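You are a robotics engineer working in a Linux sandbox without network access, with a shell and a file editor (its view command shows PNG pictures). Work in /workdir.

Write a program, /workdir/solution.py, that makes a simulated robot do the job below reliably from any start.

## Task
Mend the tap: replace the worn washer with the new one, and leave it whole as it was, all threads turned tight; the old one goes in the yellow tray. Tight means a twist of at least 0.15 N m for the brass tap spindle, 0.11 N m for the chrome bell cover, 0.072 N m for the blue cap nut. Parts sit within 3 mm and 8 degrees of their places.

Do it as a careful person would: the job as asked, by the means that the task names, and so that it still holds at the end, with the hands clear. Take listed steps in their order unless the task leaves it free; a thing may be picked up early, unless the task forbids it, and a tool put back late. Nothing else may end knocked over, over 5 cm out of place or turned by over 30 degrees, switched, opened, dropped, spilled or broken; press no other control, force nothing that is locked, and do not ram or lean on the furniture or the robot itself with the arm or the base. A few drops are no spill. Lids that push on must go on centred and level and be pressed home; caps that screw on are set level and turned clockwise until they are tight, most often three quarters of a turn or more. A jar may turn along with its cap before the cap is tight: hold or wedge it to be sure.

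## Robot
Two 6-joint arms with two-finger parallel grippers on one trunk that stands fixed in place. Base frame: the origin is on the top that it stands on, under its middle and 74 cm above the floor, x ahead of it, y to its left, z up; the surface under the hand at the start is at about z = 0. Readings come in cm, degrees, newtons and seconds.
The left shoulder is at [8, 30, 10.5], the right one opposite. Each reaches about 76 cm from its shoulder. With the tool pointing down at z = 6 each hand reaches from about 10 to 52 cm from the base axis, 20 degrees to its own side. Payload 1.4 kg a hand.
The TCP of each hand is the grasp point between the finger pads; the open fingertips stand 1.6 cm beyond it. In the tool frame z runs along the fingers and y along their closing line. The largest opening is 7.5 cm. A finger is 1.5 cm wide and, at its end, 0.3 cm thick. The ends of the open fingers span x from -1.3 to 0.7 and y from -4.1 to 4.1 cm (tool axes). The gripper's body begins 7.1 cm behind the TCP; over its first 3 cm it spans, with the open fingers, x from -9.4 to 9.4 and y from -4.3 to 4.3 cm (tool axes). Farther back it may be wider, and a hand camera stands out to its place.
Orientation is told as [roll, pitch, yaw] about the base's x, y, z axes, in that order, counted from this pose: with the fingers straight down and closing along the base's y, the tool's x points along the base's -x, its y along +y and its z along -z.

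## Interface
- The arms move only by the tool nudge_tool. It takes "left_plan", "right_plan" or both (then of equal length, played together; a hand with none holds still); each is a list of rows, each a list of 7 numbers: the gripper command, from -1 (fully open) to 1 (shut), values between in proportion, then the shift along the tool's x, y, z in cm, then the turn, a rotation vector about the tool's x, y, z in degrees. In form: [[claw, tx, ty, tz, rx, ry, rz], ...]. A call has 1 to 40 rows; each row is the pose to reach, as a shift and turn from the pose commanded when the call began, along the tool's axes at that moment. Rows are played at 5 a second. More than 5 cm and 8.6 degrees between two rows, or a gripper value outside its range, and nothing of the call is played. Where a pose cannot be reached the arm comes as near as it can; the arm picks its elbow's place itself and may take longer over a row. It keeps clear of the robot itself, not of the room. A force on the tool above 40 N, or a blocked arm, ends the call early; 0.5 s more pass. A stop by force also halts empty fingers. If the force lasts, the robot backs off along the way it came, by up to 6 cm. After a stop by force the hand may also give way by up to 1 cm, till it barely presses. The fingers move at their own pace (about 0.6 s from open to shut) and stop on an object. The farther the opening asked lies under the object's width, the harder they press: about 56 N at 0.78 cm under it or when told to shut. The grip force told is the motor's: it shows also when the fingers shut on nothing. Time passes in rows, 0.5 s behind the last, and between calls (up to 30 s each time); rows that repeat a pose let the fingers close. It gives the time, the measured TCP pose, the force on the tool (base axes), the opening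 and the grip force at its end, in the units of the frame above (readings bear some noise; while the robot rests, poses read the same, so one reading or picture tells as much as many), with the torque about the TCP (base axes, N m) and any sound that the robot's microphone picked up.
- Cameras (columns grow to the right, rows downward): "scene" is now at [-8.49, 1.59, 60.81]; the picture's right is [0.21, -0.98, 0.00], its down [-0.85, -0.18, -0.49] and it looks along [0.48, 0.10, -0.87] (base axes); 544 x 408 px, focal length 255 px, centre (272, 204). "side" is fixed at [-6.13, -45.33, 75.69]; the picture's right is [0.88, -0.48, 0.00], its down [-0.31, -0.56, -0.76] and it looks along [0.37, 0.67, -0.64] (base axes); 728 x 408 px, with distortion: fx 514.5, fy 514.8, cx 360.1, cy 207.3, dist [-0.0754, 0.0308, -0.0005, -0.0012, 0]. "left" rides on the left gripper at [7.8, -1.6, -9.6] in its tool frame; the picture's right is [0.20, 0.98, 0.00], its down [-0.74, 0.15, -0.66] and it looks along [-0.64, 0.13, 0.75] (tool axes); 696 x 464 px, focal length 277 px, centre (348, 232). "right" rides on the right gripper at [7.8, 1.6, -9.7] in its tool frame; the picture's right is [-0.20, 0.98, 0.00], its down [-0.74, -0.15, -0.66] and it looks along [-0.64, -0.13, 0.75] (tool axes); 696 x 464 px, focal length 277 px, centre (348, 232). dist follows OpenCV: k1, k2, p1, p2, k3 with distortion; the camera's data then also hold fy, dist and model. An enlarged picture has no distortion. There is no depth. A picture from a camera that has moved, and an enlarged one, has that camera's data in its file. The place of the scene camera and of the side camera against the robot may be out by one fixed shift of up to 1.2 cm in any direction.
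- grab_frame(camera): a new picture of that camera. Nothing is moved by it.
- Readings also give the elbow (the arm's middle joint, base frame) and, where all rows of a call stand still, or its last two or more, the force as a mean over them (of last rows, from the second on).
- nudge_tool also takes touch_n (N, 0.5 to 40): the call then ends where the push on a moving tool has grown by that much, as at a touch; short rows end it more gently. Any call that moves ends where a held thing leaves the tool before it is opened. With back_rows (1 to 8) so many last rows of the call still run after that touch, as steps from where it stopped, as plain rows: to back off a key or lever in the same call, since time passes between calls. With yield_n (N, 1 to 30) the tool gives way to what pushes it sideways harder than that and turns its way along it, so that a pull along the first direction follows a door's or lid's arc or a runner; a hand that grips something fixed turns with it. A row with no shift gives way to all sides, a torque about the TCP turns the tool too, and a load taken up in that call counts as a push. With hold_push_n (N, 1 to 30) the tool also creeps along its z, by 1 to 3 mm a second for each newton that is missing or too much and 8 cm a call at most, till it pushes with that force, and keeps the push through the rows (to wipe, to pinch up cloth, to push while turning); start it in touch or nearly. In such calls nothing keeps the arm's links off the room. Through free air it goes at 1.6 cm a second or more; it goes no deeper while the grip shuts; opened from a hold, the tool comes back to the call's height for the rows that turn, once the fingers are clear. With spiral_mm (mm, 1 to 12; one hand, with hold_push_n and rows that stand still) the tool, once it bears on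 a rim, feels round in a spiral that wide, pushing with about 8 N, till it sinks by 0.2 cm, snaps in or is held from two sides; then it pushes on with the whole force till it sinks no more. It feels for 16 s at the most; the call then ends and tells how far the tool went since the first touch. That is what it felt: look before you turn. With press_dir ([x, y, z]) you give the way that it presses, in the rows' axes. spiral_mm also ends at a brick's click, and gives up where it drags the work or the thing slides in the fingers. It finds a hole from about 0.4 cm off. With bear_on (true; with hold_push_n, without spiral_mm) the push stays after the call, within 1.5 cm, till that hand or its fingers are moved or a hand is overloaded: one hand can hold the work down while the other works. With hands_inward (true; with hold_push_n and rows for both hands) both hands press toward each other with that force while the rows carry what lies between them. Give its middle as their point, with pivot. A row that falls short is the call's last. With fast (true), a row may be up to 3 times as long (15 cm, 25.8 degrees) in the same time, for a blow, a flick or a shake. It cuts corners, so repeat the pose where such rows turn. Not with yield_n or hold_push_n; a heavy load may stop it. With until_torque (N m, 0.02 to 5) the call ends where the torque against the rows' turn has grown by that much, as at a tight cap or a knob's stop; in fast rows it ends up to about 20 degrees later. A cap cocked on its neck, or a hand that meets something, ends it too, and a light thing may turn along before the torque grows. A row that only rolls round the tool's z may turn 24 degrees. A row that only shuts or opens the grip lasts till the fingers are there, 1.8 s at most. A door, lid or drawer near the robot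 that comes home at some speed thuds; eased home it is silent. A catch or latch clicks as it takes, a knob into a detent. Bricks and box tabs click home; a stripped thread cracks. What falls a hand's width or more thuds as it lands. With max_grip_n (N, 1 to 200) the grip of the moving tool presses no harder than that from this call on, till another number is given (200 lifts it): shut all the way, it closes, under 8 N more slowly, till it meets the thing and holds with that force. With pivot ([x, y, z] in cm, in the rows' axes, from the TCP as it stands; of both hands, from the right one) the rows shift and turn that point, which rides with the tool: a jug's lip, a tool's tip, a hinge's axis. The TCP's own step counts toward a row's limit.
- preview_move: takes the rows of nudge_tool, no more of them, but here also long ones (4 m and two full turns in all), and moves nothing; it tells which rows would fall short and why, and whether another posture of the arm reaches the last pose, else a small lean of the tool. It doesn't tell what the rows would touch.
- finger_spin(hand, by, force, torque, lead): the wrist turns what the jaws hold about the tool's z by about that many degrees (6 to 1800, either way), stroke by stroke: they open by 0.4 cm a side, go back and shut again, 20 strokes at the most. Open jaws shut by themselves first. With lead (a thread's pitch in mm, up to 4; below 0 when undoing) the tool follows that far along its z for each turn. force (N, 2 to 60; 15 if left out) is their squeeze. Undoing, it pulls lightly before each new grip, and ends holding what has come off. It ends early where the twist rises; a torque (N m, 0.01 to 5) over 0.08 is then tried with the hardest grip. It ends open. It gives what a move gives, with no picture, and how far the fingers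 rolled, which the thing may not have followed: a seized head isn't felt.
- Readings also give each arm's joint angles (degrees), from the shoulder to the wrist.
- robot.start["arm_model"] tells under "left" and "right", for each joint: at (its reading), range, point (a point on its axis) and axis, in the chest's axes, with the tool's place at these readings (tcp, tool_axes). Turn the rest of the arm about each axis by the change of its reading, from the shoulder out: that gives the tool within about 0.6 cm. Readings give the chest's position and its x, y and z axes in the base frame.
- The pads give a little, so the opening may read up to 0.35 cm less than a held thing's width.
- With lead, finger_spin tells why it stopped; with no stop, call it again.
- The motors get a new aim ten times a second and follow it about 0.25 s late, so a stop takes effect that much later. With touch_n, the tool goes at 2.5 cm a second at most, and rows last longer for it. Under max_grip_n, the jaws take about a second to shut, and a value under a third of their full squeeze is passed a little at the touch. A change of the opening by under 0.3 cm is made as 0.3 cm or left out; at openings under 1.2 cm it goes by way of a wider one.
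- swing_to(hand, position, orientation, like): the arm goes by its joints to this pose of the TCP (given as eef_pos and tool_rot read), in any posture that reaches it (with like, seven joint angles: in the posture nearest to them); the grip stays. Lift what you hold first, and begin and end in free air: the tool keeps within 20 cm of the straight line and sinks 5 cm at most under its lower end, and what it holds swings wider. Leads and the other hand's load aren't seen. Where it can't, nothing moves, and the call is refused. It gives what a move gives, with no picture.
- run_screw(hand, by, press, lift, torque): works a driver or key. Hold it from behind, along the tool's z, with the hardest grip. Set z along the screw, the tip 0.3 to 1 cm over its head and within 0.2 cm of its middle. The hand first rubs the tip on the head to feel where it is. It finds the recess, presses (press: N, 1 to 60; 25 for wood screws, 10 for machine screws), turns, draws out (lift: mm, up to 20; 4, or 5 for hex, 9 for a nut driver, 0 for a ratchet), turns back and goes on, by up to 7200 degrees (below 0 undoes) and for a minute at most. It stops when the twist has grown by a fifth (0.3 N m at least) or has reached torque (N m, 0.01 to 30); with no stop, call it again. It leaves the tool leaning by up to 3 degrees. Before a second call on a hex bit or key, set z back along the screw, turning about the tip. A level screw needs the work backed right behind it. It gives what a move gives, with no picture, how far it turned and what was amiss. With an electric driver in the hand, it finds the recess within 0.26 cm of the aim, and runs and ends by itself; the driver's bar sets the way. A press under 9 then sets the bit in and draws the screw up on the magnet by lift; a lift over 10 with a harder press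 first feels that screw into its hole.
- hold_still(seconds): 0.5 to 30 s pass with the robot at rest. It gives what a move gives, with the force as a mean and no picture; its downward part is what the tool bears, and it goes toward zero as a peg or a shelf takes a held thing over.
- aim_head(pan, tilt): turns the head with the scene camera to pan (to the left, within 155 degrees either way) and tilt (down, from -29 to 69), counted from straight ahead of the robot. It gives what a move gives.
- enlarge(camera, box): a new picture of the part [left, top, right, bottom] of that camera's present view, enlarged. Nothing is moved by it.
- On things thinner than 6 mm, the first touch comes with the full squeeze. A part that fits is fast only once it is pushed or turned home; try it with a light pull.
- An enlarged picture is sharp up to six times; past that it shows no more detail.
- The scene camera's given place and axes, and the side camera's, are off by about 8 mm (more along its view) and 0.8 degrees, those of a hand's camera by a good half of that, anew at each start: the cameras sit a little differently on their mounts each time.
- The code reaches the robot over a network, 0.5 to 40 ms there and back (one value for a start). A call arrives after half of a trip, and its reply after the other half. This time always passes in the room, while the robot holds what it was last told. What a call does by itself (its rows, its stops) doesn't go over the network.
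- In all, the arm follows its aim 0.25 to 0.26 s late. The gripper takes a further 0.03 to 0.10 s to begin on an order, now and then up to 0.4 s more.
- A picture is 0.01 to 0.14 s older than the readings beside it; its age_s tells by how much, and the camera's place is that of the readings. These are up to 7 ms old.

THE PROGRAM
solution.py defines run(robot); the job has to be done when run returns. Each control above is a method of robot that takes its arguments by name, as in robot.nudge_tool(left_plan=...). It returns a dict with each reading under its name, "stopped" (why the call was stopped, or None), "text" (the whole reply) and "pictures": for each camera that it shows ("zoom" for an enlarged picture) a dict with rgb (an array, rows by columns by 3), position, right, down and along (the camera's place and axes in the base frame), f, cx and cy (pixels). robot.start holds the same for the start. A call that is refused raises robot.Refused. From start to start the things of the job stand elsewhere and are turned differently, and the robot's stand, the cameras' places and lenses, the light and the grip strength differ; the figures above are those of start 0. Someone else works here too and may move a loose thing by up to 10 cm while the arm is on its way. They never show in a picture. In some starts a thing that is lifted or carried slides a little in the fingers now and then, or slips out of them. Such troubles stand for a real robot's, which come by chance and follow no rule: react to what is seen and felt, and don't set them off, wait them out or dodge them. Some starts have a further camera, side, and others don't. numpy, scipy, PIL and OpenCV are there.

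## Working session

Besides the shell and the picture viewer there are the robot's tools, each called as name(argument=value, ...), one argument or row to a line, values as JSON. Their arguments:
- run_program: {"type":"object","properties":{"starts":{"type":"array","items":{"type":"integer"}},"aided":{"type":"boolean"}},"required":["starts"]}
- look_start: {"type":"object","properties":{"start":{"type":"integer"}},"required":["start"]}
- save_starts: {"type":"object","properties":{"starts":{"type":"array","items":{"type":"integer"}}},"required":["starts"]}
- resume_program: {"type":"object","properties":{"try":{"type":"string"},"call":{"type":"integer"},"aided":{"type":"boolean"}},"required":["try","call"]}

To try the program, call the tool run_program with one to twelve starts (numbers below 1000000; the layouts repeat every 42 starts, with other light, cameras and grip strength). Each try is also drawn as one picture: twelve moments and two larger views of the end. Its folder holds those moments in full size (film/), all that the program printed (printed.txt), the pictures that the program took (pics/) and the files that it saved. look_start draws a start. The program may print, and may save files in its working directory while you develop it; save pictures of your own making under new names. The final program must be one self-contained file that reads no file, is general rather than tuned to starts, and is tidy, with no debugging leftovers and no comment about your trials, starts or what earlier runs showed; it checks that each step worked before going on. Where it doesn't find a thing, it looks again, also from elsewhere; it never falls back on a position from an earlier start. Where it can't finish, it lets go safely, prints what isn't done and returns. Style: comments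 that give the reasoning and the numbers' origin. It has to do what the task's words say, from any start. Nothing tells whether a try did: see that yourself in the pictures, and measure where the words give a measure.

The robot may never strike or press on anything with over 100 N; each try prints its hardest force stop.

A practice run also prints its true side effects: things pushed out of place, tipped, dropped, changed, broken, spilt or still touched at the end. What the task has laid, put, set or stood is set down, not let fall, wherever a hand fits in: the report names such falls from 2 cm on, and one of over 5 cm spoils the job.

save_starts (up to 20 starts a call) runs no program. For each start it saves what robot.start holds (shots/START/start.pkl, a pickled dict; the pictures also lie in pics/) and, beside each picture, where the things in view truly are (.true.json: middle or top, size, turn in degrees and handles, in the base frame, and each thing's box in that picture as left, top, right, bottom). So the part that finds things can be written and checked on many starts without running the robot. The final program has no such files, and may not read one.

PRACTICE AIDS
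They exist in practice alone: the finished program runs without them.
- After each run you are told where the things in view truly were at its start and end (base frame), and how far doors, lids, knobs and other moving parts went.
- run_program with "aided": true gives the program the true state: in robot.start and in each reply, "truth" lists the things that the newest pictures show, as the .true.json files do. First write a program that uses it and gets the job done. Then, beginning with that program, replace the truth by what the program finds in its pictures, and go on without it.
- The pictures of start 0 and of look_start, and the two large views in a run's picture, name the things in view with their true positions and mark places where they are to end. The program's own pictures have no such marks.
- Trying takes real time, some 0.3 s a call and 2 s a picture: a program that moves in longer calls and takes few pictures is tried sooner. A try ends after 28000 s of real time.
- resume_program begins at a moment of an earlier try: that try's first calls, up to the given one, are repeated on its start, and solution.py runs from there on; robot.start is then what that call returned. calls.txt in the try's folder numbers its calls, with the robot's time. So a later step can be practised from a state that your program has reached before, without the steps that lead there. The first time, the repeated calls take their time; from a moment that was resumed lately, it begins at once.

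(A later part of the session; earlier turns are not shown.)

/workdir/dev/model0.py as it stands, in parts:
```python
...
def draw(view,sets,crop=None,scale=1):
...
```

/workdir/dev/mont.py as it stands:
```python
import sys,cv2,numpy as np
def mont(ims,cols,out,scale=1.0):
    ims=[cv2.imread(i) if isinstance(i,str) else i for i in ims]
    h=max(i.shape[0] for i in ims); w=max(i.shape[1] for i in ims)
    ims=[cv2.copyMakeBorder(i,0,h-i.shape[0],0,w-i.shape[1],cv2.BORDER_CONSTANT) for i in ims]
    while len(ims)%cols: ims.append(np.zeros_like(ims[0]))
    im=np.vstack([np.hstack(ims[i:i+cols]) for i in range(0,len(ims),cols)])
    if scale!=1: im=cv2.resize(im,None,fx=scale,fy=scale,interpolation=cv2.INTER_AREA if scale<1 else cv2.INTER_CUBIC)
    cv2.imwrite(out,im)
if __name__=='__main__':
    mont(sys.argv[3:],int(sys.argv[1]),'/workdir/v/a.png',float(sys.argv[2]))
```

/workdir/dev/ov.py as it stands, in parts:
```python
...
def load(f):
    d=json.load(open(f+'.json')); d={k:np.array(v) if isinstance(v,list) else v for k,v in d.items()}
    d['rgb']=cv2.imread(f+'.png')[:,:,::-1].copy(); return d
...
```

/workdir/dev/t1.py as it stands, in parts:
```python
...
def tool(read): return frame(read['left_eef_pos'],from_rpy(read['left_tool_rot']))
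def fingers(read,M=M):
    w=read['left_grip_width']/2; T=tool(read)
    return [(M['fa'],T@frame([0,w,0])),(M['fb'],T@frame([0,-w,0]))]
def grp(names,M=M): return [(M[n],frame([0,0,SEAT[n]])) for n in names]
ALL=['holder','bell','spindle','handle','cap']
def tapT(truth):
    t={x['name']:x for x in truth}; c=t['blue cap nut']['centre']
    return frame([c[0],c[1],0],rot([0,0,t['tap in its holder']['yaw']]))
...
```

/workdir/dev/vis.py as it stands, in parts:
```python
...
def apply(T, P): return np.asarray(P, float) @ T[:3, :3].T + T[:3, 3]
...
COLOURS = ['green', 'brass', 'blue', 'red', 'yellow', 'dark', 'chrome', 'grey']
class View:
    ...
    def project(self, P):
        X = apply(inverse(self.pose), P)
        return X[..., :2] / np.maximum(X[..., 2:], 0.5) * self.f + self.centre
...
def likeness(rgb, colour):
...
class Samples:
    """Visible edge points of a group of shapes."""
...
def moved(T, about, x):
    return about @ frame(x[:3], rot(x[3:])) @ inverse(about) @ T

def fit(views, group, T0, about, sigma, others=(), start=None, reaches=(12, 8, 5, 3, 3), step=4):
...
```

```bash
cd /workdir && cat dev/vis.py dev/model0.py dev/t1.py dev/ov.py
```

```text
# ---------------------------------------------------------------- geometry
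Z = np.array([0.0, 0.0, 1.0])
def frame(p=(0, 0, 0), R=np.eye(3)):
    T = np.eye(4); T[:3, :3] = R; T[:3, 3] = p
    return T
def inverse(T): return frame(-T[:3, :3].T @ T[:3, 3], T[:3, :3].T)
def apply(T, P): return np.asarray(P, float) @ T[:3, :3].T + T[:3, 3]
def unit(v): return v / np.maximum(np.linalg.norm(v, axis=-1, keepdims=True), 1e-12)

def lathe(profile, sides=40, turn=0.0):
    a = np.radians(turn + np.arange(sides) * 360.0 / sides)
    return np.array([np.c_[r * np.cos(a), r * np.sin(a), np.full(sides, z)] for r, z in profile])
def block(x0, x1, y0, y1, z0, z1):
    return np.array([[[x0, y0, z], [x1, y0, z], [x1, y1, z], [x0, y1, z]] for z in (z0, z1)], float)

class Shape:
    def __init__(self, pieces):
        rows, self.hulls = [], []
        for colour, V, *flags in pieces:
            nxt = np.roll(V, -1, axis=1)
            side = unit(np.cross(nxt[1:] - V[:-1], V[1:] - nxt[:-1]))
            caps = [unit(np.cross(V[k] - V[k].mean(0), nxt[k] - V[k].mean(0)).sum(0)) for k in (0, -1)]
            faces = np.concatenate([np.tile(-caps[0], (1, V.shape[1], 1)), side, np.tile(caps[1], (1, V.shape[1], 1))])
            for a, b, n1, n2 in ((V, nxt, faces[:-1], faces[1:]), (V[:-1], V[1:], np.roll(side, 1, axis=1), side)):
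                e = np.concatenate([a, b, n1, n2], axis=2).reshape(-1, 12)
                if 'hidden' not in flags:
                    rows.append(np.c_[e, np.full(len(e), COLOURS.index(colour)), np.full(len(e), 'mark' in flags)])
            if 'mark' in flags: continue
            for k in range(len(V) - 1):
                ends = [unit(np.cross(V[j] - V[j].mean(0), nxt[j] - V[j].mean(0)).sum(0)) for j in (k, k + 1)]
                n = np.vstack([side[k], -ends[0], ends[1]])
                pts = V[k:k + 2].reshape(-1, 3)
                mid = pts.mean(0)
                self.hulls.append((n, (pts @ n.T).max(0), mid, np.linalg.norm(pts - mid, axis=1).max()))
        e = np.vstack(rows)
        self.a, self.b, self.n1, self.n2 = e[:, 0:3], e[:, 3:6], e[:, 6:9], e[:, 9:12]
        self.colour, self.mark = e[:, 12].astype(int), e[:, 13] > 0
        self.sharp = (self.n1 * self.n2).sum(1) < np.cos(np.radians(32))

    def hides(self, eye, P, slack=0.04):
        ray = eye - P
        length = np.linalg.norm(ray, axis=1)
        ray = ray / length[:, None]
        hidden = np.zeros(len(P), bool)
        for n, d, mid, radius in self.hulls:
            off = mid - P
            near = np.flatnonzero(~hidden & (np.linalg.norm(np.cross(off, ray), axis=1) < radius))
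            if len(near) == 0: continue
            rate, room = ray[near] @ n.T, d - 0.004 - P[near] @ n.T
            t = room / np.where(np.abs(rate) < 1e-9, 1e-9, rate)
            enter = np.maximum(np.where(rate < 0, t, -np.inf).max(1), 0)
            leave = np.minimum(np.where(rate >= 0, t, np.inf).min(1), length[near])
            hidden[near] = (leave > enter) & (leave > slack)
        return hidden

    def edges(self, eye, spacing):
        """spacing: angle between samples seen from the eye"""
        view = eye - self.a
        f1, f2 = (self.n1 * view).sum(1) > 0, (self.n2 * view).sum(1) > 0
        pick = np.flatnonzero((f1 != f2) | (f1 & f2 & self.sharp))
        a, b = self.a[pick], self.b[pick]
        seen = np.linalg.norm(unit(a - eye) - unit(b - eye), axis=1) / spacing
        ends = np.cumsum(seen)
        marks = np.arange(0.5, ends[-1])
        k = np.searchsorted(ends, marks)
        t = 1 - (ends[k] - marks) / seen[k]
        i = pick[k]
        outline = (f1 != f2)[i] & ~self.mark[i]
        return a[k] + (b - a)[k] * t[:, None], unit(b - a)[k], (self.n1 + self.n2)[i], outline, self.colour[i], i, t

COLOURS = ['green', 'brass', 'blue', 'red', 'yellow', 'dark', 'chrome', 'grey']

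class View:
    def __init__(self, picture):
        self.rgb = np.asarray(picture['rgb'])
        self.f, self.centre = picture['f'], np.array([picture['cx'], picture['cy']]) - 0.5
        axes = np.array([picture[k] for k in ('right', 'down', 'along')], float).T
        u, _, vt = np.linalg.svd(axes)
        self.pose = frame(picture['position'], u @ vt)
        self.smooth = cv2.GaussianBlur(self.rgb.astype(np.float32), (0, 0), 0.7)
    def project(self, P):
        X = apply(inverse(self.pose), P)
        return X[..., :2] / np.maximum(X[..., 2:], 0.5) * self.f + self.centre
    def colours(self, uv):
        uv = np.ascontiguousarray(uv, np.float32)
        return cv2.remap(self.smooth, uv[..., 0], uv[..., 1], cv2.INTER_LINEAR, borderMode=cv2.BORDER_REPLICATE)
    def holds(self, uv, margin=2):
        h, w = self.rgb.shape[:2]
        return (uv[..., 0] > margin) & (uv[..., 0] < w - 1 - margin) & (uv[..., 1] > margin) & (uv[..., 1] < h - 1 - margin)

def ramp(x, low, high): return np.clip((x - low) / (high - low), 0, 1)

def likeness(rgb, colour):
    logs = np.log(rgb + 8.0)
    rg, gb = logs[..., 0] - logs[..., 1], logs[..., 1] - logs[..., 2]
    if colour == 'green': return ramp(rg, -0.03, -0.17) * ramp(gb, -0.12, 0.03)
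    if colour in ('brass', 'yellow'): return ramp(gb, 0.42, 0.75) * ramp(rg, 0.95, 0.7)
    if colour == 'blue': return ramp(gb, -0.05, -0.25)
    if colour == 'red': return ramp(rg, 0.65, 0.95) * ramp(gb, 0.9, 0.6)
    if colour == 'dark': return ramp(logs[..., 1], 4.75, 4.3) * ramp(np.abs(rg - 0.05), 0.3, 0.15) * ramp(gb, 0.4, 0.25)
    if colour == 'grey': return ramp(gb - 0.3 * rg, 0.14, 0.06) * ramp(gb, -0.25, -0.15) * ramp(rg, -0.15, -0.08)
    return np.ones_like(rg)

class Samples:
    """Visible edge points of a group of shapes."""
    def __init__(self, view, group, T, others, step):
        eye = view.pose[:3, 3]
        placed = [(s, T @ local) for s, local in group]
        cols = []
        for n, (shape, W) in enumerate(placed):
            P, along, out, outline, colour, i, t = shape.edges(apply(inverse(W), eye), step / view.f)
            P, along, out = apply(W, P), along @ W[:3, :3].T, out @ W[:3, :3].T
            cols.append(np.c_[P, along, out, outline, colour, i, t, np.full(len(P), n)])
        c = np.vstack(cols)
        c = c[view.holds(view.project(c[:, :3])) & ((c[:, :3] - eye) @ view.pose[:3, 2] > 2)]
        for shape, W in placed + list(others):
            c = c[~shape.hides(apply(inverse(W), eye), apply(inverse(W), c[:, :3]))]
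        P = c[:, :3]
        uv = view.project(P)
        tangent = unit(view.project(P + 0.01 * c[:, 3:6]) - uv)
        normal = np.c_[tangent[:, 1], -tangent[:, 0]]
        normal *= np.where(((view.project(P + 0.01 * c[:, 6:9]) - uv) * normal).sum(1) < 0, -1, 1)[:, None]
        self.view, self.local, self.normal = view, apply(inverse(T), P), normal
        self.outline, self.colour = c[:, 9] > 0, c[:, 10].astype(int)
        self.ident = c[:, 11:14]

    def strength(self, uv, reach, width):
        s = np.arange(-reach - 3 * width, reach + 3 * width + 1)
        rgb = self.view.colours(uv[:, None] + s[None, :, None] * self.normal[:, None])
        soft = np.sqrt(rgb + 10.0)
        def means(x, n):
            c = np.cumsum(x, axis=1); k = np.arange(3 * width, 3 * width + 2 * reach + 1)
            c = np.concatenate([np.zeros_like(c[:, :1]), c], axis=1)
            return (c[:, k] - c[:, k - n]) / n, (c[:, k + n + 1] - c[:, k + 1]) / n
        a, b = means(soft, width)
        step = np.linalg.norm(a - b, axis=2)
        step = step / (step + 1.2)
        like = np.ones(rgb.shape[:2], np.float32)
        for k in np.unique(self.colour):
            like[self.colour == k] = likeness(rgb[self.colour == k], COLOURS[k])
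        inside, outside = means(like, 3 * width)
        coloured = step * (0.1 + 0.5 * inside + 0.9 * np.maximum(inside - outside, 0))
        return np.where(self.outline[:, None], coloured, 0.5 * step * (0.2 + 0.8 * np.minimum(inside, outside)))

    def match(self, T, reach):
        uv = self.view.project(apply(T, self.local))
        score = self.strength(uv, reach, 1 if reach < 10 else 2)
        s = np.arange(-reach, reach + 1)
        peak = (score[:, 1:-1] >= score[:, :-2]) & (score[:, 1:-1] >= score[:, 2:])
        k = np.argmax(peak * score[:, 1:-1] * np.exp(-0.5 * (s[1:-1] / (0.8 * reach)) ** 2), axis=1) + 1
        n = np.arange(len(k))
        lo, mid, hi = score[n, k - 1], score[n, k], score[n, k + 1]
        offset = s[k] + np.clip(0.5 * (hi - lo) / np.maximum(2 * mid - lo - hi, 1e-6), -0.5, 0.5)
        self.target = uv + offset[:, None] * self.normal
        self.weight = peak[n, k - 1] * np.maximum(mid - 0.1, 0) ** 2 * self.view.holds(self.target)

    def error(self, T):
        return ((self.view.project(apply(T, self.local)) - self.target) * self.normal).sum(-1)

def moved(T, about, x):
    return about @ frame(x[:3], rot(x[3:])) @ inverse(about) @ T

def fit(views, group, T0, about, sigma, others=(), start=None, reaches=(12, 8, 5, 3, 3), step=4):
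    sigma = np.asarray(sigma, float)
    x = np.zeros(6) if start is None else np.array(start, float)
    for reach in reaches:
        sets = [Samples(v, group, moved(T0, about, x), others, step) for v in views]
        sets = [s for s in sets if len(s.local) > 5]
        if not sets: return T0, x, 0.0, []
        for s in sets: s.match(moved(T0, about, x), reach)
        weight = np.concatenate([s.weight for s in sets])
        error = lambda y: np.concatenate([s.error(moved(T0, about, y)) for s in sets])
        e0, x0 = error(x), x.copy()
        J = np.stack([(error(x + d) - e0) / 0.01 for d in 0.01 * np.eye(6)], axis=1)
        for scale in np.geomspace(0.6 * reach, 0.2 * reach, 6):
            e = e0 + J @ (x - x0)
            w = weight / (1 + (e / scale) ** 2) ** 2 / (2 * scale) ** 2
            H = J.T @ (J * w[:, None]) + np.diag(sigma ** -2.0)
            x = x - np.linalg.solve(H, J.T @ (w * e) + x / sigma ** 2)
    quality = np.mean((np.abs(error(x)) < 1.2) & (weight > 0.01))
    return moved(T0, about, x), x, quality, sets
PAR=dict(px=7.0,py=6.5,pz=1.0,bx=3.0,by0=5.5,by1=6.5,bz=7.0,bev=0.08,
 b_r0=1.3,b_z0=2.5,b_r1=1.85,b_z1=3.3,b_r2=1.95,b_z2=5.7,fl_r=2.2,fl_z0=5.75,th_r=1.8,th_z=6.9,th_r2=1.7,top=7.0,bore=1.0,bore_r=1.12,
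 sp_r=0.85,sp_z=4.2,sp_y=3.6,sp_R=2.4,sp_a=80.0,in_r=1.2,nut=2.0,nut_y=4.2,nut2=2.4,nut_y2=5.0,
 c_r0=0.85,c_z0=0.3,c_R=1.05,c_z1=1.2,c_r1=0.97,c_r2=0.75,c_z2=1.55,c_r3=0.4,c_z3=1.75,c_top=1.8,
 h_r=1.05,h_ch=0.1,h_r0=0.45,h_r1=0.4,h_d1=1.8,h_r2=0.57,h_d2=2.25,h_r3=0.55,h_d3=2.6,h_r4=0.27,h_sq=0.36,h_z=0.6,
 l_r=2.2,l_z1=2.2,l_r2=1.3,l_z2=4.3,l_r3=1.0,l_top=4.7,l_hole=0.65,
 s_r0=0.95,s_z0=0.6,s_z1=2.2,s_r1=0.9,s_z2=3.3,s_r2=0.55,s_z3=3.75,s_z4=5.7,s_sq=0.35,s_z5=6.7,s_r3=0.23,s_z6=7.48,s_r4=0.14,
 w_r=0.95,w_z=0.5,w_s=0.3,w_z1=3.35,w_s2=0.2,w_top=3.45,
 f0a=-0.25,f0b=0.45,f0t=0.2,f1a=-0.5,f1b=0.6,f1t=0.32,f2a=-2.0,f2b=0.85,f2t=0.75,f3a=-3.2,f3b=1.1,f3t=1.5,f4a=-4.5,f4b=1.5,f4t=3.3)
def lying(V,turn):
    return V@rot([0,90,0]).T@rot([0,0,turn]).T
def build(P,names=None):
    globals().update(P); out={}
    def want(n): return names is None or n in names
    if want('holder'):
        def soft(x0,x1,y0,y1,z0,z1):
            return np.concatenate([block(x0,x1,y0,y1,z0,z1-bev),block(x0+bev,x1-bev,y0+bev,y1-bev,z1,z1)[:1]])
        ring=lathe([(sp_r,0)],24)[0]
        tube=[ring@rot([90,0,0]).T+[0,-1.5,sp_z]]
        for a in np.linspace(0,sp_a,7):
            tube.append((ring@rot([90,0,0]).T+[0,0,sp_R])@rot([a,0,0]).T+[0,-sp_y,sp_z-sp_R])
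        out['holder']=Shape([('green',block(-px,px,-py,py,0,pz)),('green',block(-bx,bx,by0,by1,pz,bz)),
          ('brass',lathe([(b_r0,b_z0),(b_r1,b_z1),(b_r2,b_z2)])),('brass',lathe([(fl_r,fl_z0),(fl_r,6.2)])),
          ('brass',lathe([(th_r,6.2),(th_r,th_z),(th_r2,top)])),('brass',lathe([(bore_r,top-0.001),(bore_r,top+0.001)]),'mark'),
          ('brass',np.array(tube)),('brass',lying(lathe([(in_r,1.5),(in_r,nut_y)],24),90)+[0,0,sp_z]),
          ('brass',lying(lathe([(nut,nut_y),(nut,nut_y2)],6),90)+[0,0,sp_z]),('brass',lying(lathe([(nut2,nut_y2),(nut2,by0)],6),90)+[0,0,sp_z])])
    if want('cap'):
        out['cap']=Shape([('blue',lathe([(c_r0,0),(c_r0,c_z0)])),('blue',lathe([(c_R,c_z0),(c_R,c_z1)],12)),('blue',lathe([(c_r1,c_z1),(c_r2,c_z2),(c_r3,c_z3),(0.05,c_top)]))])
    if want('handle'):
        arm=lathe([(h_r0,0.9),(h_r1,h_d1),(h_r2,h_d2),(h_r3,h_d3),(h_r4,2.9)],16)
        out['handle']=Shape([('chrome',lathe([(h_r-h_ch,0),(h_r,h_ch),(h_r,1.2-h_ch),(h_r-h_ch,1.2)])),('chrome',block(-h_sq,h_sq,-h_sq,h_sq,1.199,1.201),'mark')]+[('chrome',lying(arm,t)+[0,0,h_z]) for t in (0,90,180,270)])
    if want('bell'):
        out['bell']=Shape([('chrome',lathe([(l_r,0),(l_r,l_z1),(l_r2,l_z2),(l_r3,l_top)],48)),('chrome',lathe([(l_r,l_z1-0.001),(l_r,l_z1+0.001)],48),'mark'),('chrome',lathe([(l_hole,l_top-0.001),(l_hole,l_top+0.001)]),'mark')])
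    if want('spindle'):
        out['spindle']=Shape([('brass',lathe([(s_r0,0),(s_r0,s_z0)])),('brass',lathe([(1.386,s_z0),(1.386,s_z1)],6,30)),
          ('brass',lathe([(s_r1,s_z1),(s_r1,s_z2),(s_r2,s_z3),(s_r2,s_z4)])),('brass',block(-s_sq,s_sq,-s_sq,s_sq,s_z4,s_z5)),('brass',lathe([(s_r3,s_z5),(s_r3,s_z6),(s_r4,7.6)],24))])
    for n,c in (('new','red'),('worn','dark')):
        if want(n): out[n]=Shape([(c,lathe([(w_r,0),(w_r,w_z)])),('brass',lathe([(w_s,w_z),(w_s,w_z1),(w_s2,w_top)],24))])
    for n,sg in (('fa',1),('fb',-1)):
        if want(n):
            V=np.concatenate([block(a,b,min(0,sg*t),max(0,sg*t),z,z)[:1] for a,b,t,z in ((f4a,f4b,f4t,-6.5),(f3a,f3b,f3t,-3.5),(f2a,f2b,f2t,-1.5),(f1a,f1b,f1t,1.35),(f0a,f0b,f0t,1.6))])
            out[n]=Shape([('dark',V)])
    return out
SEAT=dict(cap=13.3,handle=12.1,bell=6.2,spindle=6.4,new=5.55,worn=5.55,holder=0)
def draw(view,sets,crop=None,scale=1):
    im=view.rgb[:,:,::-1].copy()
    if scale!=1: im=cv2.resize(im,None,fx=scale,fy=scale,interpolation=cv2.INTER_CUBIC)
    for s,T in sets:
        if s.view is not view: continue
        uv=(view.project(apply(T,s.local))+0.5)*scale-0.5
        ok=(np.abs(s.error(T))<1.2)&(s.weight>0.01)
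        for p,o in zip(uv,ok): cv2.circle(im,tuple(np.round(p*16).astype(int)),14,(0,255,0) if o else (0,0,255),-1,cv2.LINE_AA,4)
    return im
from base import *
from mont import mont
from ov import load
exec(open('vis.py').read()); exec(open('model0.py').read())
import os
if os.path.exists('par.json'): PAR.update(json.load(open('par.json')))
M=build(PAR)
def tool(read): return frame(read['left_eef_pos'],from_rpy(read['left_tool_rot']))
def fingers(read,M=M):
    w=read['left_grip_width']/2; T=tool(read)
    return [(M['fa'],T@frame([0,w,0])),(M['fb'],T@frame([0,-w,0]))]
def grp(names,M=M): return [(M[n],frame([0,0,SEAT[n]])) for n in names]
ALL=['holder','bell','spindle','handle','cap']
def tapT(truth):
    t={x['name']:x for x in truth}; c=t['blue cap nut']['centre']
    return frame([c[0],c[1],0],rot([0,0,t['tap in its holder']['yaw']]))
if __name__=='__main__':
    ims=[]
    for s,i in ((1,3),(4,4),(9,6),(13,9)):
        log,truth,_=pickle.load(open(f'../runs/012_start{s}/log.pkl','rb'))
        e=log[i]; vs=[View(p) for p in e['pics']]; t0=time.time()
        ab=tool(e['read']); sg=[.5,.5,.5,2,2,3]
        T,x,q,sets=fit(vs[:1],grp(ALL),tapT(truth),ab,sg,fingers(e['read']),reaches=(24,16,10,6,4))
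        T,x,q,sets=fit(vs,grp(ALL),tapT(truth),ab,sg,fingers(e['read']),start=x,reaches=(8,5,3))
        print(s,x,q,time.time()-t0)
        ims+=[draw(vs[0],[(z,T) for z in sets],scale=2)[:464,348:348+696],draw(vs[1],[(z,T) for z in sets])]
    mont(ims,2,'../v/a.png')
from base import *
from mont import mont
def load(f):
    d=json.load(open(f+'.json')); d={k:np.array(v) if isinstance(v,list) else v for k,v in d.items()}
    d['rgb']=cv2.imread(f+'.png')[:,:,::-1].copy(); return d
def proj(d,P):
    X=(np.atleast_2d(P)-d['position'])@np.array([d['right'],d['down'],d['along']]).T
    return X[:,:2]/X[:,2:]*d['f']+[d['cx'],d['cy']]
def poly(im,uv,c=(0,0,255),closed=True):
    cv2.polylines(im,[np.round(uv*16).astype(np.int32)],closed,c,1,cv2.LINE_AA,4)
def circ(r,z): 
    a=np.linspace(0,2*np.pi,60); return np.c_[r*np.cos(a),r*np.sin(a),a*0+z]
if __name__=='__main__':
    ims=[]
    for n in ('005','048','051','054'):
        d=load(f'../runs/005_start7/pics/{n}_left'); im=d['rgb'][:,:,::-1].copy()
        c=np.array([28.8,16.3,0]); R=rot([0,0,-95])
        for r,z in ((1.05,14.3),(2.2,8.6),(2.2,6.2)): poly(im,proj(d,circ(r,z)+c))
        poly(im,proj(d,np.array([[-7,-6.5,1],[7,-6.5,1],[7,6.5,1],[-7,6.5,1]])@R.T+c))
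        poly(im,proj(d,np.array([[-6,-5,1.8],[6,-5,1.8],[6,5,1.8],[-6,5,1.8]])@rot([0,0,-104]).T+[36.5,-9.2,0]))
        poly(im,proj(d,np.array([[-11,-13,1.7],[11,-13,1.7],[11,13,1.7],[-11,13,1.7]])@rot([0,0,-83]).T+[37.1,41.5,0]))
        ims.append(im[:300])
    mont(ims,2,'../v/a.png')
```

```bash
cd /workdir && cat dev/e7.py dev/mont.py && cat dev/e6.py && python3 - <<'E'
import pickle,sys
log,truth,am=pickle.load(open('runs/012_start4/log.pkl','rb'))
for t in truth: print(t)
print(log[3].keys(), log[3]['read'])
print(am['left'])
E
```

```text
def run(robot):
    t0=time.time(); print('start',t0)
    L=Arm(robot,'left'); Rr=Arm(robot,'right')
    c=np.array(truth(robot.start,'blue cap nut')['centre']); c[2]=0
    y=L.bearing(c); g=[0.1,0,1.1]; log=[]
    def look(tag,*zs):
        r=robot.grab_frame(camera='left'); d=r['pictures']['left']
        out=[d]+[zoom(robot,'left',d,P,h)['pictures']['zoom'] for P,h in zs]
        log.append(dict(tag=tag,pics=out,read={k:v for k,v in L.r.items() if k!='pictures'},cmd=(L.cp,L.cR)))
    d=robot.start['pictures']['scene']
    log.append(dict(tag='scene',pics=[zoom(robot,'scene',d,c+7*Z,11)['pictures']['zoom']]))
    p=L.cp.copy(); p[2]=21; p[0]-=8
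    L.line(p,tool_R(0,24))
    tip=lambda: (L.cp+L.cR@[0,0,0.5],3.3)
    look('fingers',tip())
    L.line(L.cp,L.cR,claw=claw_for(2),hold=3); look('fingers2',tip())
    L.line(*at(c+19*Z,y,24,g),claw=-1); look('a',(c+12*Z,4))
    L.line(*at(c+17*Z,y-55,24,g)); look('b',(c+12*Z,4))
    L.line(*at(c+17*Z,y,24,g)); look('c')
    L.line(*at(c+17*Z,y+55,24,g)); look('d',(c+12*Z,4))
    L.line(*at(c+17*Z,y,24,g)); look('e')
    L.line(*at(c+17*Z-6*unit(y),y,24,g)); look('f')
    L.line(*at(c+14*Z-8*unit(y),y,24,g)); look('g',(c+12*Z,4))
    pickle.dump((log,robot.start['truth'],robot.start['arm_model']),open('log.pkl','wb'))
    print('end',time.time(),time.time()-t0)
import sys,cv2,numpy as np
def mont(ims,cols,out,scale=1.0):
    ims=[cv2.imread(i) if isinstance(i,str) else i for i in ims]
    h=max(i.shape[0] for i in ims); w=max(i.shape[1] for i in ims)
    ims=[cv2.copyMakeBorder(i,0,h-i.shape[0],0,w-i.shape[1],cv2.BORDER_CONSTANT) for i in ims]
    while len(ims)%cols: ims.append(np.zeros_like(ims[0]))
    im=np.vstack([np.hstack(ims[i:i+cols]) for i in range(0,len(ims),cols)])
    if scale!=1: im=cv2.resize(im,None,fx=scale,fy=scale,interpolation=cv2.INTER_AREA if scale<1 else cv2.INTER_CUBIC)
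    cv2.imwrite(out,im)
if __name__=='__main__':
    mont(sys.argv[3:],int(sys.argv[1]),'/workdir/v/a.png',float(sys.argv[2]))
g=[0.1,0,1.1]; lean=18
def back(L,p,y0,y1,w):
    P=[(L.cp,L.cR)]*2+arcrows(p,y0,y1,lean,g,0,24); P+=[P[-1]]
    playc(L,P,[claw_for(w)]*len(P),fast=True)
def fwd(L,p,y0,y1,rise,**kw):
    P=[(L.cp,L.cR)]*2+arcrows(p,y0,y1,lean,g,rise,20); P+=[P[-1]]
    playc(L,P,[1]*len(P),fast=True,**kw)
def tr(robot,name):
    r=robot.grab_frame(camera='left'); t=truth(r,name)
    if t is None: t=truth(robot.grab_frame(camera='scene'),name)
    print('   T',name,t['centre'],t['yaw'],t['tilt'],t['foot_top_z']); return t,r['pictures']['left']
def gp(L): return L.cp+L.cR@np.array(g)
def put(L,p,w):
    y=L.bearing(p)
    L.line(*at([p[0],p[1],gp(L)[2]],y,lean,g),step=4.5,hold=0)
    L.line(*at(p+Z,y,lean,g),step=4.5,hold=0); L.line(*at(p-0.3*Z,y,lean,g),step=0.4); L.show('put')
    grip(L,w); L.line(L.cp+12*Z,L.cR,step=4.5)
def run(robot):
    L=Arm(robot,'left')
    c=np.array([28.8,16.3,0]); y=L.bearing(c)
    L.cp,L.cR=at(c+17*Z,y,lean,g); L.claw=claw_for(4.5)
    d=robot.grab_frame(camera='right')['pictures']['right']
    p=c+8.0*Z; y0=-65
    L.line(*at(c+12*Z,y0,lean,g)); L.line(*at(p,y0,lean,g))
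    for k in range(16):
        fwd(L,p,y0,y0+120,0.05,max_grip_n=25); p=p+0.05*Z
        if k>=12:
            z0=L.pose()[0][2]; L.line(L.cp+0.7*Z,L.cR)
            if L.pose()[0][2]-z0>0.4: break
            L.line(L.cp-0.7*Z,L.cR)
        back(L,p,y0+120,y0,4.0)
    print('strokes',k+1)
    L.line(L.cp+3.3*Z,L.cR,step=0.7); L.line(*at(p+4*Z,y,lean,g))
    t,dl=tr(robot,'brass tap spindle')
    zoom(robot,'left',dl,c+13*Z,5)
    zoom(robot,'right',d,c+10*Z,3.5)
    L.line(*at(p+6*Z,y,lean,g))
    put(L,np.array([33,27.5,1.6]),4.5)
    t,dl=tr(robot,'brass tap spindle')
    L.line(*at(c+14*Z,y,lean,g),claw=claw_for(3))
    t,dl=tr(robot,'worn washer'); zoom(robot,'left',dl,c+7.5*Z,3)
    L.line(*at(c+8.2*Z,y,lean,g),step=1); grip(L,0,max_grip_n=20); L.show('stem')
    L.line(*at(c+12.5*Z,y,lean,g),step=0.5)
    t,dl=tr(robot,'worn washer'); zoom(robot,'left',dl,c+9*Z,4)
    zoom(robot,'right',d,c+9*Z,3)
    L.line(*at(c+15*Z,y,lean,g))
    L.line(*at([36.5,-9.2,12],L.bearing([36.5,-9.2]),36,g))
    L.line(*at([36.5,-9.2,4],L.bearing([36.5,-9.2]),36,g)); L.line(*at([36.5,-9.2,2.8],L.bearing([36.5,-9.2]),36,g),step=.4); L.show('yellow')
    grip(L,3); L.line(L.cp+6*Z,L.cR); t,dl=tr(robot,'worn washer'); zoom(robot,'left',dl,t['centre'],3)
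    L.line(L.cp+4*Z,L.cR)
    L.line(*at(c+14*Z,y,lean,g)); dl=robot.grab_frame(camera='left')['pictures']['left']; zoom(robot,'left',dl,c+6.5*Z,3)
    n=np.array([30.4,37.1,0]); yn=L.bearing(n)
    L.line(*at(n+14*Z,yn,lean,g)); L.line(*at(n+7*Z,yn,lean,g)); t,dl=tr(robot,'new washer'); zoom(robot,'left',dl,t['centre'],3)
    L.line(*at(n+3.1*Z,yn,lean,g),step=1); grip(L,0,max_grip_n=20); L.show('stem')
    L.line(*at(n+14*Z,yn,lean,g)); L.line(*at(c+14*Z,y,lean,g)); L.line(*at(c+10.2*Z,y,lean,g))
    for i in range(2):
        t,dl=tr(robot,'new washer'); e=c-t['centre']; e[2]=0; L.line(L.cp+e,L.cR)
    zoom(robot,'left',dl,c+8*Z,3); zoom(robot,'right',d,c+8*Z,3)
    L.line(L.cp-2.4*Z,L.cR,step=0.3); L.show('washer in'); t,dl=tr(robot,'new washer')
    grip(L,3); L.line(L.cp+6*Z,L.cR); t,dl=tr(robot,'new washer')
    print(repr(L.cp),to_rpy(L.cR))
{'name': 'tap in its holder', 'centre': [36.2, 3.8, 3.6], 'size': [14.0, 13.3, 7.1], 'yaw': -130.0, 'tilt': 0, 'foot_top_z': [0.0, 7.1]}
{'name': 'new washer', 'centre': [26.4, 30.1, 2.2], 'size': [1.9, 1.9, 3.4], 'yaw': -78.0, 'tilt': 0, 'foot_top_z': [0.5, 3.9]}
{'name': 'chrome cross handle', 'centre': [36.3, 3.7, 12.7], 'size': [5.8, 5.8, 1.2], 'yaw': -130.0, 'tilt': 0, 'foot_top_z': [12.1, 13.3]}
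{'name': 'chrome bell cover', 'centre': [36.3, 3.7, 8.6], 'size': [4.4, 4.4, 4.7], 'yaw': -130.0, 'tilt': 0, 'foot_top_z': [6.2, 10.9]}
{'name': 'blue cap nut', 'centre': [36.3, 3.7, 14.2], 'size': [2.1, 2.1, 1.8], 'yaw': -130.0, 'tilt': 0, 'foot_top_z': [13.3, 15.1]}
{'name': 'canilla scrap', 'top': [30.8, -16.0, 0.4], 'size': [11.4, 9.4], 'yaw': -54.0}
{'name': 'grey parts tray', 'centre': [32.2, 36.5, 0.9], 'size': [22.0, 26.0, 1.7], 'yaw': -78.0, 'tilt': 0, 'foot_top_z': [0.0, 1.7]}
{'name': 'yellow tray', 'centre': [30.8, -16.0, 0.9], 'size': [12.0, 10.0, 1.8], 'yaw': -54.0, 'tilt': 0, 'foot_top_z': [0.0, 1.8]}
{'name': 'tap leaflet', 'centre': [58.5, 9.5, 13.3], 'size': [42.0, 19.3, 26.5], 'yaw': -90.0, 'tilt': 0, 'foot_top_z': [0.0, 26.5]}
dict_keys(['tag', 'pics', 'read', 'cmd']) {'stopped': None, 'text': "time_s: 6.2\nleft_eef_pos: [36.27, 4.09, 20.07]\nleft_tool_rot: [0.2, -24.2, -40.5]\nleft_contact_force: [3.7, -2.1, 3.2]\nleft_moment: [0.04, 0.06, -0.02]\nleft_grip_width: 7.48\nleft_grasp_force: 0.1\nleft_joint angles: [40.6, 18.0, 0.0, 66.9, 71.0, 90.2, 0.1]\nleft_elbow: [13.7, 23.39, 35.59]\nright_eef_pos: [39.34, -29.68, 12.51]\nright_tool_rot: [0.2, 1.9, 0.8]\nright_contact_force: [-1.1, 1.0, -0.3]\nright_moment: [-0.03, 0.0, -0.01]\nright_grip_width: 7.5\nright_grasp_force: 0.0\nright_joint angles: [0.5, 25.6, 0.0, 73.4, 82.9, 89.8, -0.3]\nright_elbow: [19.4, -29.9, 34.28]\nleft joints allow a turn about the tool's z of: [120.0, -120.0]\nchest position: [-0.01, 0.01, 10.48]\nchest axes: [[1.0, 0.0, 0.0], [0.0, 1.0, 0.0], [0.0, 0.0, 1.0]]\nhead pan, tilt: [19.5, 55.5]", 'time_s': 6.2, 'left_eef_pos': [36.27, 4.09, 20.07], 'left_tool_rot': [0.2, -24.2, -40.5], 'left_contact_force': [3.7, -2.1, 3.2], 'left_moment': [0.04, 0.06, -0.02], 'left_grip_width': 7.48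, 'left_grasp_force': 0.1, 'left_joint angles': [40.6, 18.0, 0.0, 66.9, 71.0, 90.2, 0.1], 'left_elbow': [13.7, 23.39, 35.59], 'right_eef_pos': [39.34, -29.68, 12.51], 'right_tool_rot': [0.2, 1.9, 0.8], 'right_contact_force': [-1.1, 1.0, -0.3], 'right_moment': [-0.03, 0.0, -0.01], 'right_grip_width': 7.5, 'right_grasp_force': 0.0, 'right_joint angles': [0.5, 25.6, 0.0, 73.4, 82.9, 89.8, -0.3], 'right_elbow': [19.4, -29.9, 34.28], "left joints allow a turn about the tool's z of": [120.0, -120.0], 'chest position': [-0.01, 0.01, 10.48], 'chest axes': [[1.0, 0.0, 0.0], [0.0, 1.0, 0.0], [0.0, 0.0, 1.0]], 'head pan, tilt': [19.5, 55.5], 'truth': [{'name': 'tap in its holder', 'centre': [36.2, 3.8, 3.6], 'size': [14.0, 13.3, 7.1], 'yaw': -130.0, 'tilt': 0, 'foot_top_z': [0.0, 7.1]}, {'name': 'new washer', 'centre': [26.4, 30.1, 2.2], 'size': [1.9, 1.9, 3.4], 'yaw': -78.0, 'tilt': 0, 'foot_top_z': [0.5, 3.9]}, {'name': 'chrome cross handle', 'centre': [36.3, 3.7, 12.7], 'size': [5.8, 5.8, 1.2], 'yaw': -130.0, 'tilt': 0, 'foot_top_z': [12.1, 13.3]}, {'name': 'chrome bell cover', 'centre': [36.3, 3.7, 8.6], 'size': [4.4, 4.4, 4.7], 'yaw': -130.0, 'tilt': 0, 'foot_top_z': [6.2, 10.9]}, {'name': 'blue cap nut', 'centre': [36.3, 3.7, 14.2], 'size': [2.1, 2.1, 1.8], 'yaw': -130.0, 'tilt': 0, 'foot_top_z': [13.3, 15.1]}, {'name': 'canilla scrap', 'top': [30.8, -16.0, 0.4], 'size': [11.4, 9.4], 'yaw': -54.0}, {'name': 'yellow tray', 'centre': [30.8, -16.0, 0.9], 'size': [12.0, 10.0, 1.8], 'yaw': -54.0, 'tilt': 0, 'foot_top_z': [0.0, 1.8]}, {'name': 'tap leaflet', 'centre': [58.5, 9.5, 13.3], 'size': [42.0, 19.3, 26.5], 'yaw': -90.0, 'tilt': 0, 'foot_top_z': [0.0, 26.5]}, {'name': 'grey parts tray', 'centre': [32.2, 36.5, 0.9], 'size': [22.0, 26.0, 1.7], 'yaw': -78.0, 'tilt': 0, 'foot_top_z':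 [0.0, 1.7]}]}
{'at': [0.42, 25.16, 0.01, 76.83, 78.51, 89.67, 0.36], 'range': [[-148.0, 173.0], [-88.0, 118.0], [0.0, 0.0], [2.0, 175.0], [-88.0, 88.0], [2.0, 178.0], [-118.0, 118.0]], 'point': [[6.0, 30.0, -4.09], [8.0, 29.98, 0.0], [8.0, 29.98, 0.0], [19.22, 29.9, 23.9], [44.43, 29.71, 24.68], [48.32, 29.69, 17.25], [44.34, 29.7, 13.75]], 'axis': [[0.0, 0.0, -1.0], [0.0074, 1.0, 0.0], [0.0, 0.0, 0.0], [0.0074, 1.0, 0.0], [0.0074, 1.0, 0.0], [0.9999, -0.0074, -0.0085], [0.0085, 0.0058, 0.9999]], 'slides': [False, False, False, False, False, False, False], 'tcp': [39.83, 29.62, 0.69], 'tool_axes': [[-1.0, 0.0011, 0.0085], [0.0011, 1.0, -0.0058], [-0.0085, -0.0058, -0.9999]]}
```

View /workdir/start0/pics/000_scene.png

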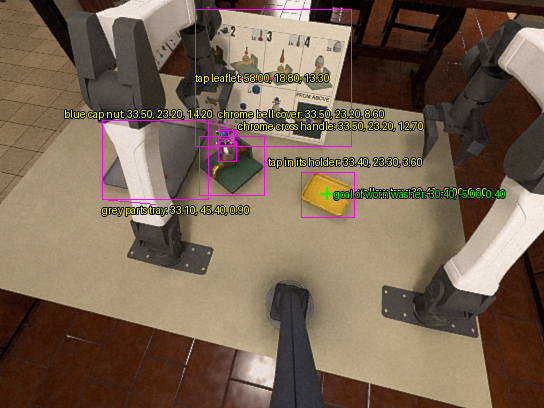

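```bash
cd /workdir/dev && python3 - <<'E'
from base import *
from mont import mont
ims=[]
for s in (1,4,9):
    log,truth,_=pickle.load(open(f'../runs/012_start{s}/log.pkl','rb'))
    ims+=[log[3]['pics'][0]['rgb'][:,:,::-1],log[9]['pics'][0]['rgb'][:,:,::-1]]
mont([np.ascontiguousarray(i) for i in ims],2,'../v/a.png')
E
```

```text
(no output)
```

View /workdir/v/a.png

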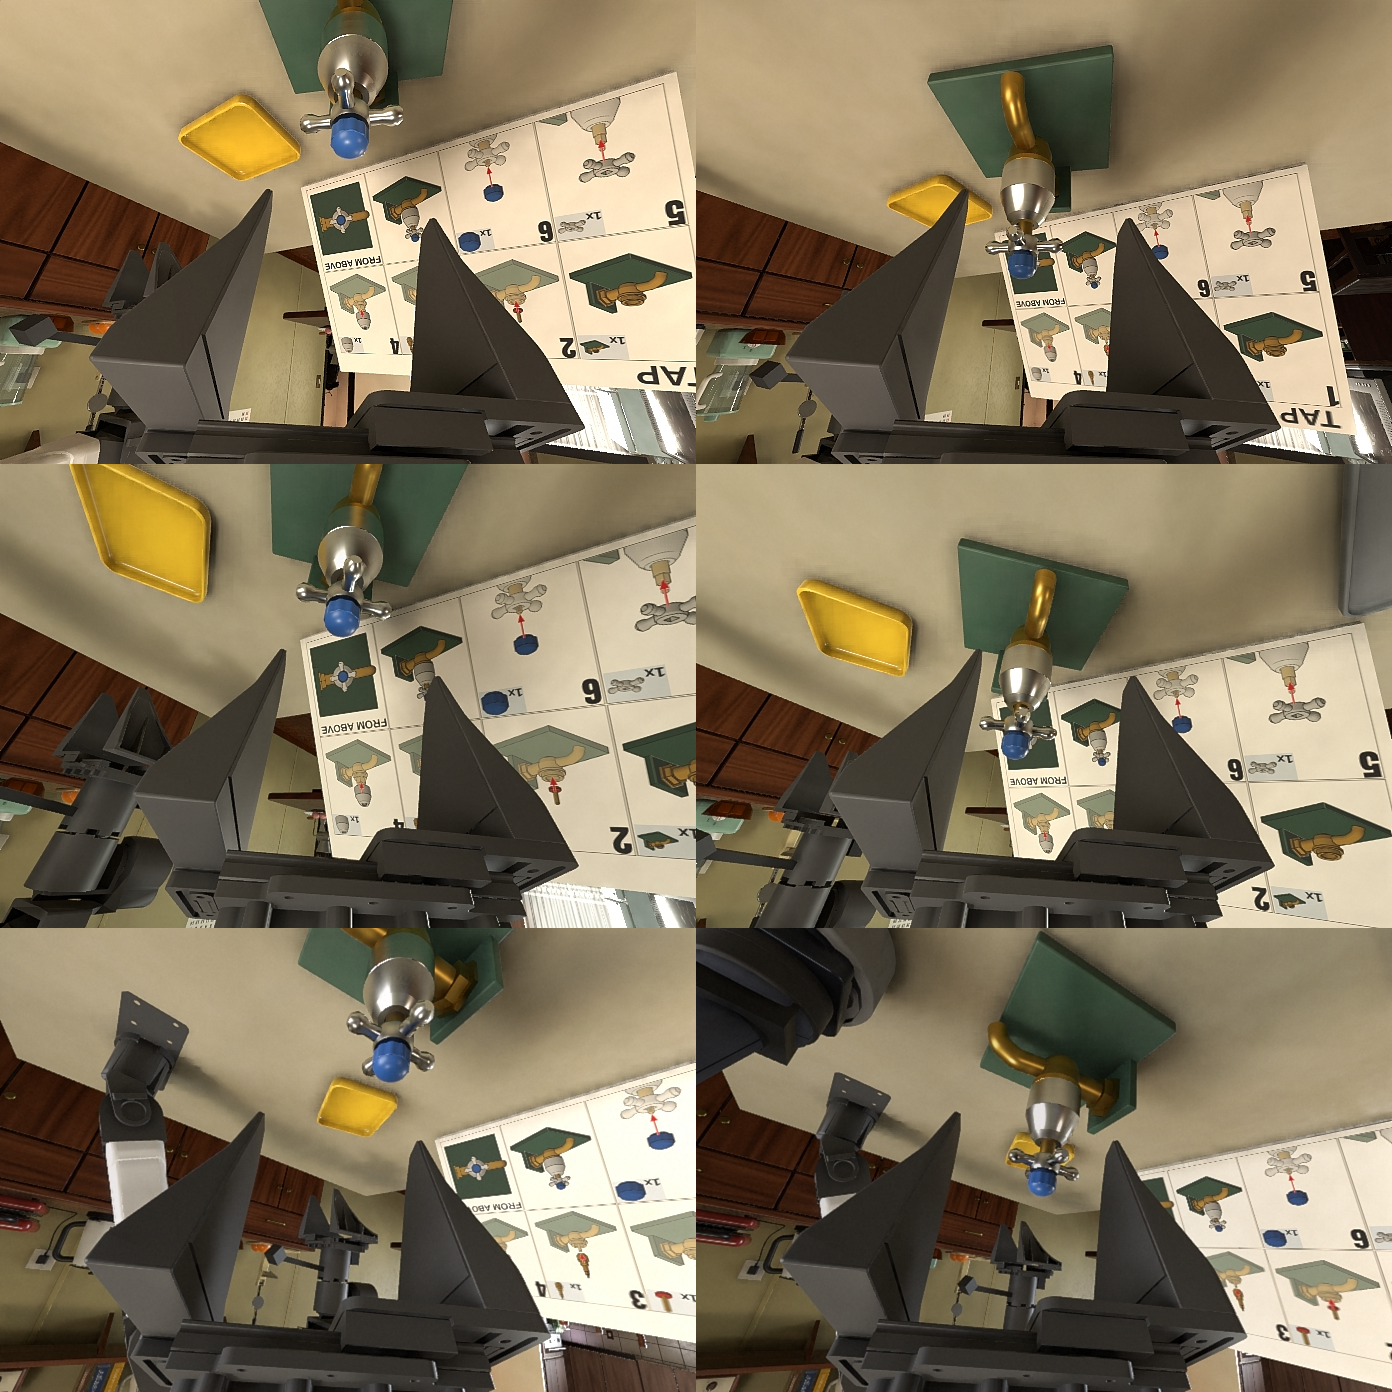

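```bash
cd /workdir/dev && cat >> vis.py <<'E'

def shifts(samples, T, span, count):
    """Likeliest shifts in the picture (px) of the outline at T, best first."""
    view, gap = samples.view, 3
    uv = view.project(apply(T, samples.local))
    total = np.zeros((2 * span + 1, 2 * span + 1), np.float32)
    for k in np.unique(samples.colour[samples.outline]):
        if COLOURS[k] == 'chrome': continue
        pad = span + gap + 2
        like = cv2.GaussianBlur(likeness(view.smooth, COLOURS[k]).astype(np.float32), (0, 0), 2.0)
        like = cv2.copyMakeBorder(like, pad, pad, pad, pad, cv2.BORDER_REPLICATE)
        mine = samples.outline & (samples.colour == k)
        for sign in (-1, 1):
            for u, v in np.round(uv[mine] + sign * gap * samples.normal[mine]).astype(int) + pad:
                total -= sign * like[v - span:v + span + 1, u - span:u + span + 1] / np.sqrt(mine.sum())
    peaks = np.argwhere((total == cv2.dilate(total, np.ones((13, 13)))) & (total > 0.5 * total.max()))
    peaks = peaks[np.argsort(-total[tuple(peaks.T)])[:count]]
    return peaks[:, ::-1] - span

def search(views, group, T0, about, sigma, others=(), span=70, count=4):
    sigma = np.asarray(sigma, float)
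    samples = Samples(views[0], group, T0, others, 4)
    if len(samples.local) < 6: return T0, np.zeros(6), 0.0, []
    middle = samples.local.mean(0)
    spot = lambda x: views[0].project(apply(moved(T0, about, x), middle))
    J = np.stack([(spot(d) - spot(0 * d)) / 0.01 for d in 0.01 * np.eye(6)], axis=1) * sigma
    best = (T0, np.zeros(6), 0.0, [])
    for shift in shifts(samples, T0, span, count):
        x = np.zeros(6)
        for _ in range(2):
            x = x + sigma * (np.linalg.pinv(J) @ (spot(0 * x) + shift - spot(x)))
        tried = fit(views[:1], group, T0, about, sigma, others, x, (16, 12, 8, 5, 3))
        if tried[2] > best[2]: best = tried
    if best[2] == 0: return best
    return fit(views, group, T0, about, sigma, others, best[1], (8, 5, 3, 3))
E
cat > t2.py <<'E'
from t1 import *
res={}
ims=[]
for s in (1,4,9,11,13,16,26,34):
    log,truth,_=pickle.load(open(f'../runs/012_start{s}/log.pkl','rb'))
    for i in range(3,10):
        e=log[i]; vs=[View(p) for p in e['pics']]; t0=time.time()
        ab=tool(e['read']); sg=[.8,.8,.8,4,4,4]
        T,x,q,sets=search(vs[:1],grp(ALL),tapT(truth),ab,sg,fingers(e['read']))
        print(s,e['tag'],x,round(q,2),round(time.time()-t0,2))
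        res[s,i]=x
        if i==9 : ims+=[draw(vs[0],[(z,T) for z in sets],scale=2)[100:700,400:1000]]
pickle.dump(res,open('x0.pkl','wb'))
mont(ims,4,'../v/a.png',0.8)
E
python3 t2.py
```

```text
1 a [ 0.12  0.23 -0.51  2.91 -0.15  0.23] 0.65 0.1
1 b [-0.11  0.32  0.08  2.28 -1.41 -2.29] 0.4 0.15
1 c [ 0.11  0.26 -0.45  2.94 -0.23  0.23] 0.62 0.1
1 d [ 0.08  0.4  -0.37  0.79  1.44 -0.06] 0.51 0.11
1 e [ 0.1   0.43 -0.44  2.94 -0.22 -0.06] 0.6 0.1
1 f [ 0.06  0.28 -0.29  2.91 -0.15  0.1 ] 0.55 0.1
1 g [-0.46  0.33  0.22  2.51 -0.4  -0.04] 0.51 0.11
4 a [-0.84 -0.38 -0.42 -0.71 -4.85  2.1 ] 0.61 0.1
4 b [-1.36  0.96  0.01 -0.37 -0.8   3.4 ] 0.35 0.11
4 c [-0.88 -0.34 -0.41 -0.74 -4.79  1.95] 0.64 0.1
4 d [ 0.16 -0.53 -0.24  0.34 -2.04  0.82] 0.35 0.11
4 e [-0.8  -0.17 -0.48 -0.7  -4.98  1.72] 0.58 0.1
4 f [-0.92 -0.15 -0.18 -0.62 -4.69  1.69] 0.54 0.1
4 g [-1.06 -0.1   0.39 -0.37 -7.11  2.06] 0.6 0.14
9 a [ 0.52  1.3  -0.29 -3.7   1.96  3.19] 0.42 0.1
9 b [ 1.13  0.4  -0.26  2.47  1.75  2.87] 0.43 0.1
9 c [ 0.51  1.27 -0.27 -3.67  2.04  2.96] 0.4 0.11
9 d [-1.07  1.32  0.05 -3.57 -0.06  5.44] 0.5 0.1
9 e [ 0.51  1.41 -0.19 -3.8   2.04  2.78] 0.41 0.11
9 f [ 0.24  1.49  0.15 -1.71  3.08  2.75] 0.45 0.1
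9 g [ 0.1   1.24  0.53 -1.79  2.89  2.08] 0.37 0.1
11 a [-0.18 -0.97 -0.41 -0.21 -2.84 -1.99] 0.39 0.1
11 b [ 0.02 -0.63 -0.54 -1.14 -0.51 -2.9 ] 0.51 0.14
11 c [-0.23 -0.88 -0.48 -0.24 -2.76 -2.25] 0.39 0.1
11 d [ 0.   -1.14 -0.82  1.05 -2.99 -4.05] 0.58 0.1
11 e [-0.26 -0.83 -0.48 -0.37 -2.7  -2.49] 0.43 0.1
11 f [-0.69 -0.7  -0.3  -0.45 -1.59 -3.18] 0.44 0.1
11 g [-0.65 -0.53 -0.58 -0.04 -1.5  -2.93] 0.41 0.1
13 a [-0.45  0.16  0.6   0.42 -0.92 -1.53] 0.4 0.1
13 b [-0.26  0.13  0.73  0.38 -0.53 -2.37] 0.54 0.1
13 c [-0.52  0.2   0.75  0.06 -0.98 -1.88] 0.4 0.1
13 d [-0.4  -0.06 -0.02  0.67 -1.88  0.58] 0.29 0.1
13 e [-0.53  0.33  0.78 -0.01 -0.87 -2.1 ] 0.43 0.1
13 f [-0.58  0.39  1.08  0.03 -0.85 -1.84] 0.42 0.1
13 g [-0.62  0.53  0.92  0.82 -0.54 -0.74] 0.37 0.19
16 a [-0.26 -0.1  -0.21 -1.61 -1.62  1.61] 0.47 0.1
16 b [-0.08  0.38 -0.04 -1.36  0.24  1.02] 0.44 0.14
16 c [-0.35 -0.17 -0.21 -1.86 -1.63  1.43] 0.49 0.11
16 d [-0.04 -0.3  -0.45 -0.09 -2.82  0.91] 0.57 0.1
16 e [-0.37  0.   -0.15 -2.   -1.7   1.18] 0.44 0.1
16 f [-0.79  0.27  0.29 -0.95 -0.91  1.32] 0.41 0.1
16 g [-0.66  0.07  0.03 -0.99 -0.84  0.73] 0.38 0.1
26 a [-0.15 -0.27 -0.62  2.16 -2.85 -0.66] 0.62 0.1
26 b [-0.41  0.27 -0.35 -0.08 -4.07  1.23] 0.45 0.1
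26 c [-0.14 -0.28 -0.66  2.14 -3.13 -0.42] 0.56 0.11
26 d [ 0.23 -0.19  0.25  2.58  1.76  0.76] 0.39 0.12
26 e [-0.15 -0.11 -0.65  2.1  -3.17 -0.48] 0.5 0.11
26 f [-0.21 -0.1  -0.42  2.33 -2.84 -0.74] 0.47 0.1
26 g [-0.37 -0.08 -0.43  2.49 -2.5  -0.66] 0.42 0.1
34 a [ 0.09  0.05  0.1  -0.44 -1.55 -3.45] 0.47 0.1
34 b [ 0.11  0.25  0.09 -0.32  0.42 -2.46] 0.45 0.1
34 c [-0.15  0.13  0.62  0.48 -1.61 -2.42] 0.45 0.09
34 d [-0.01 -0.04  0.33  1.27 -1.12 -1.16] 0.48 0.1
34 e [-0.11  0.2   0.43  0.19 -1.42 -2.81] 0.46 0.1
34 f [-0.44  0.1   0.55 -1.06  0.46 -2.51] 0.43 0.1
34 g [-0.3   0.04  0.36 -1.42 -0.13 -2.57] 0.38 0.1
```

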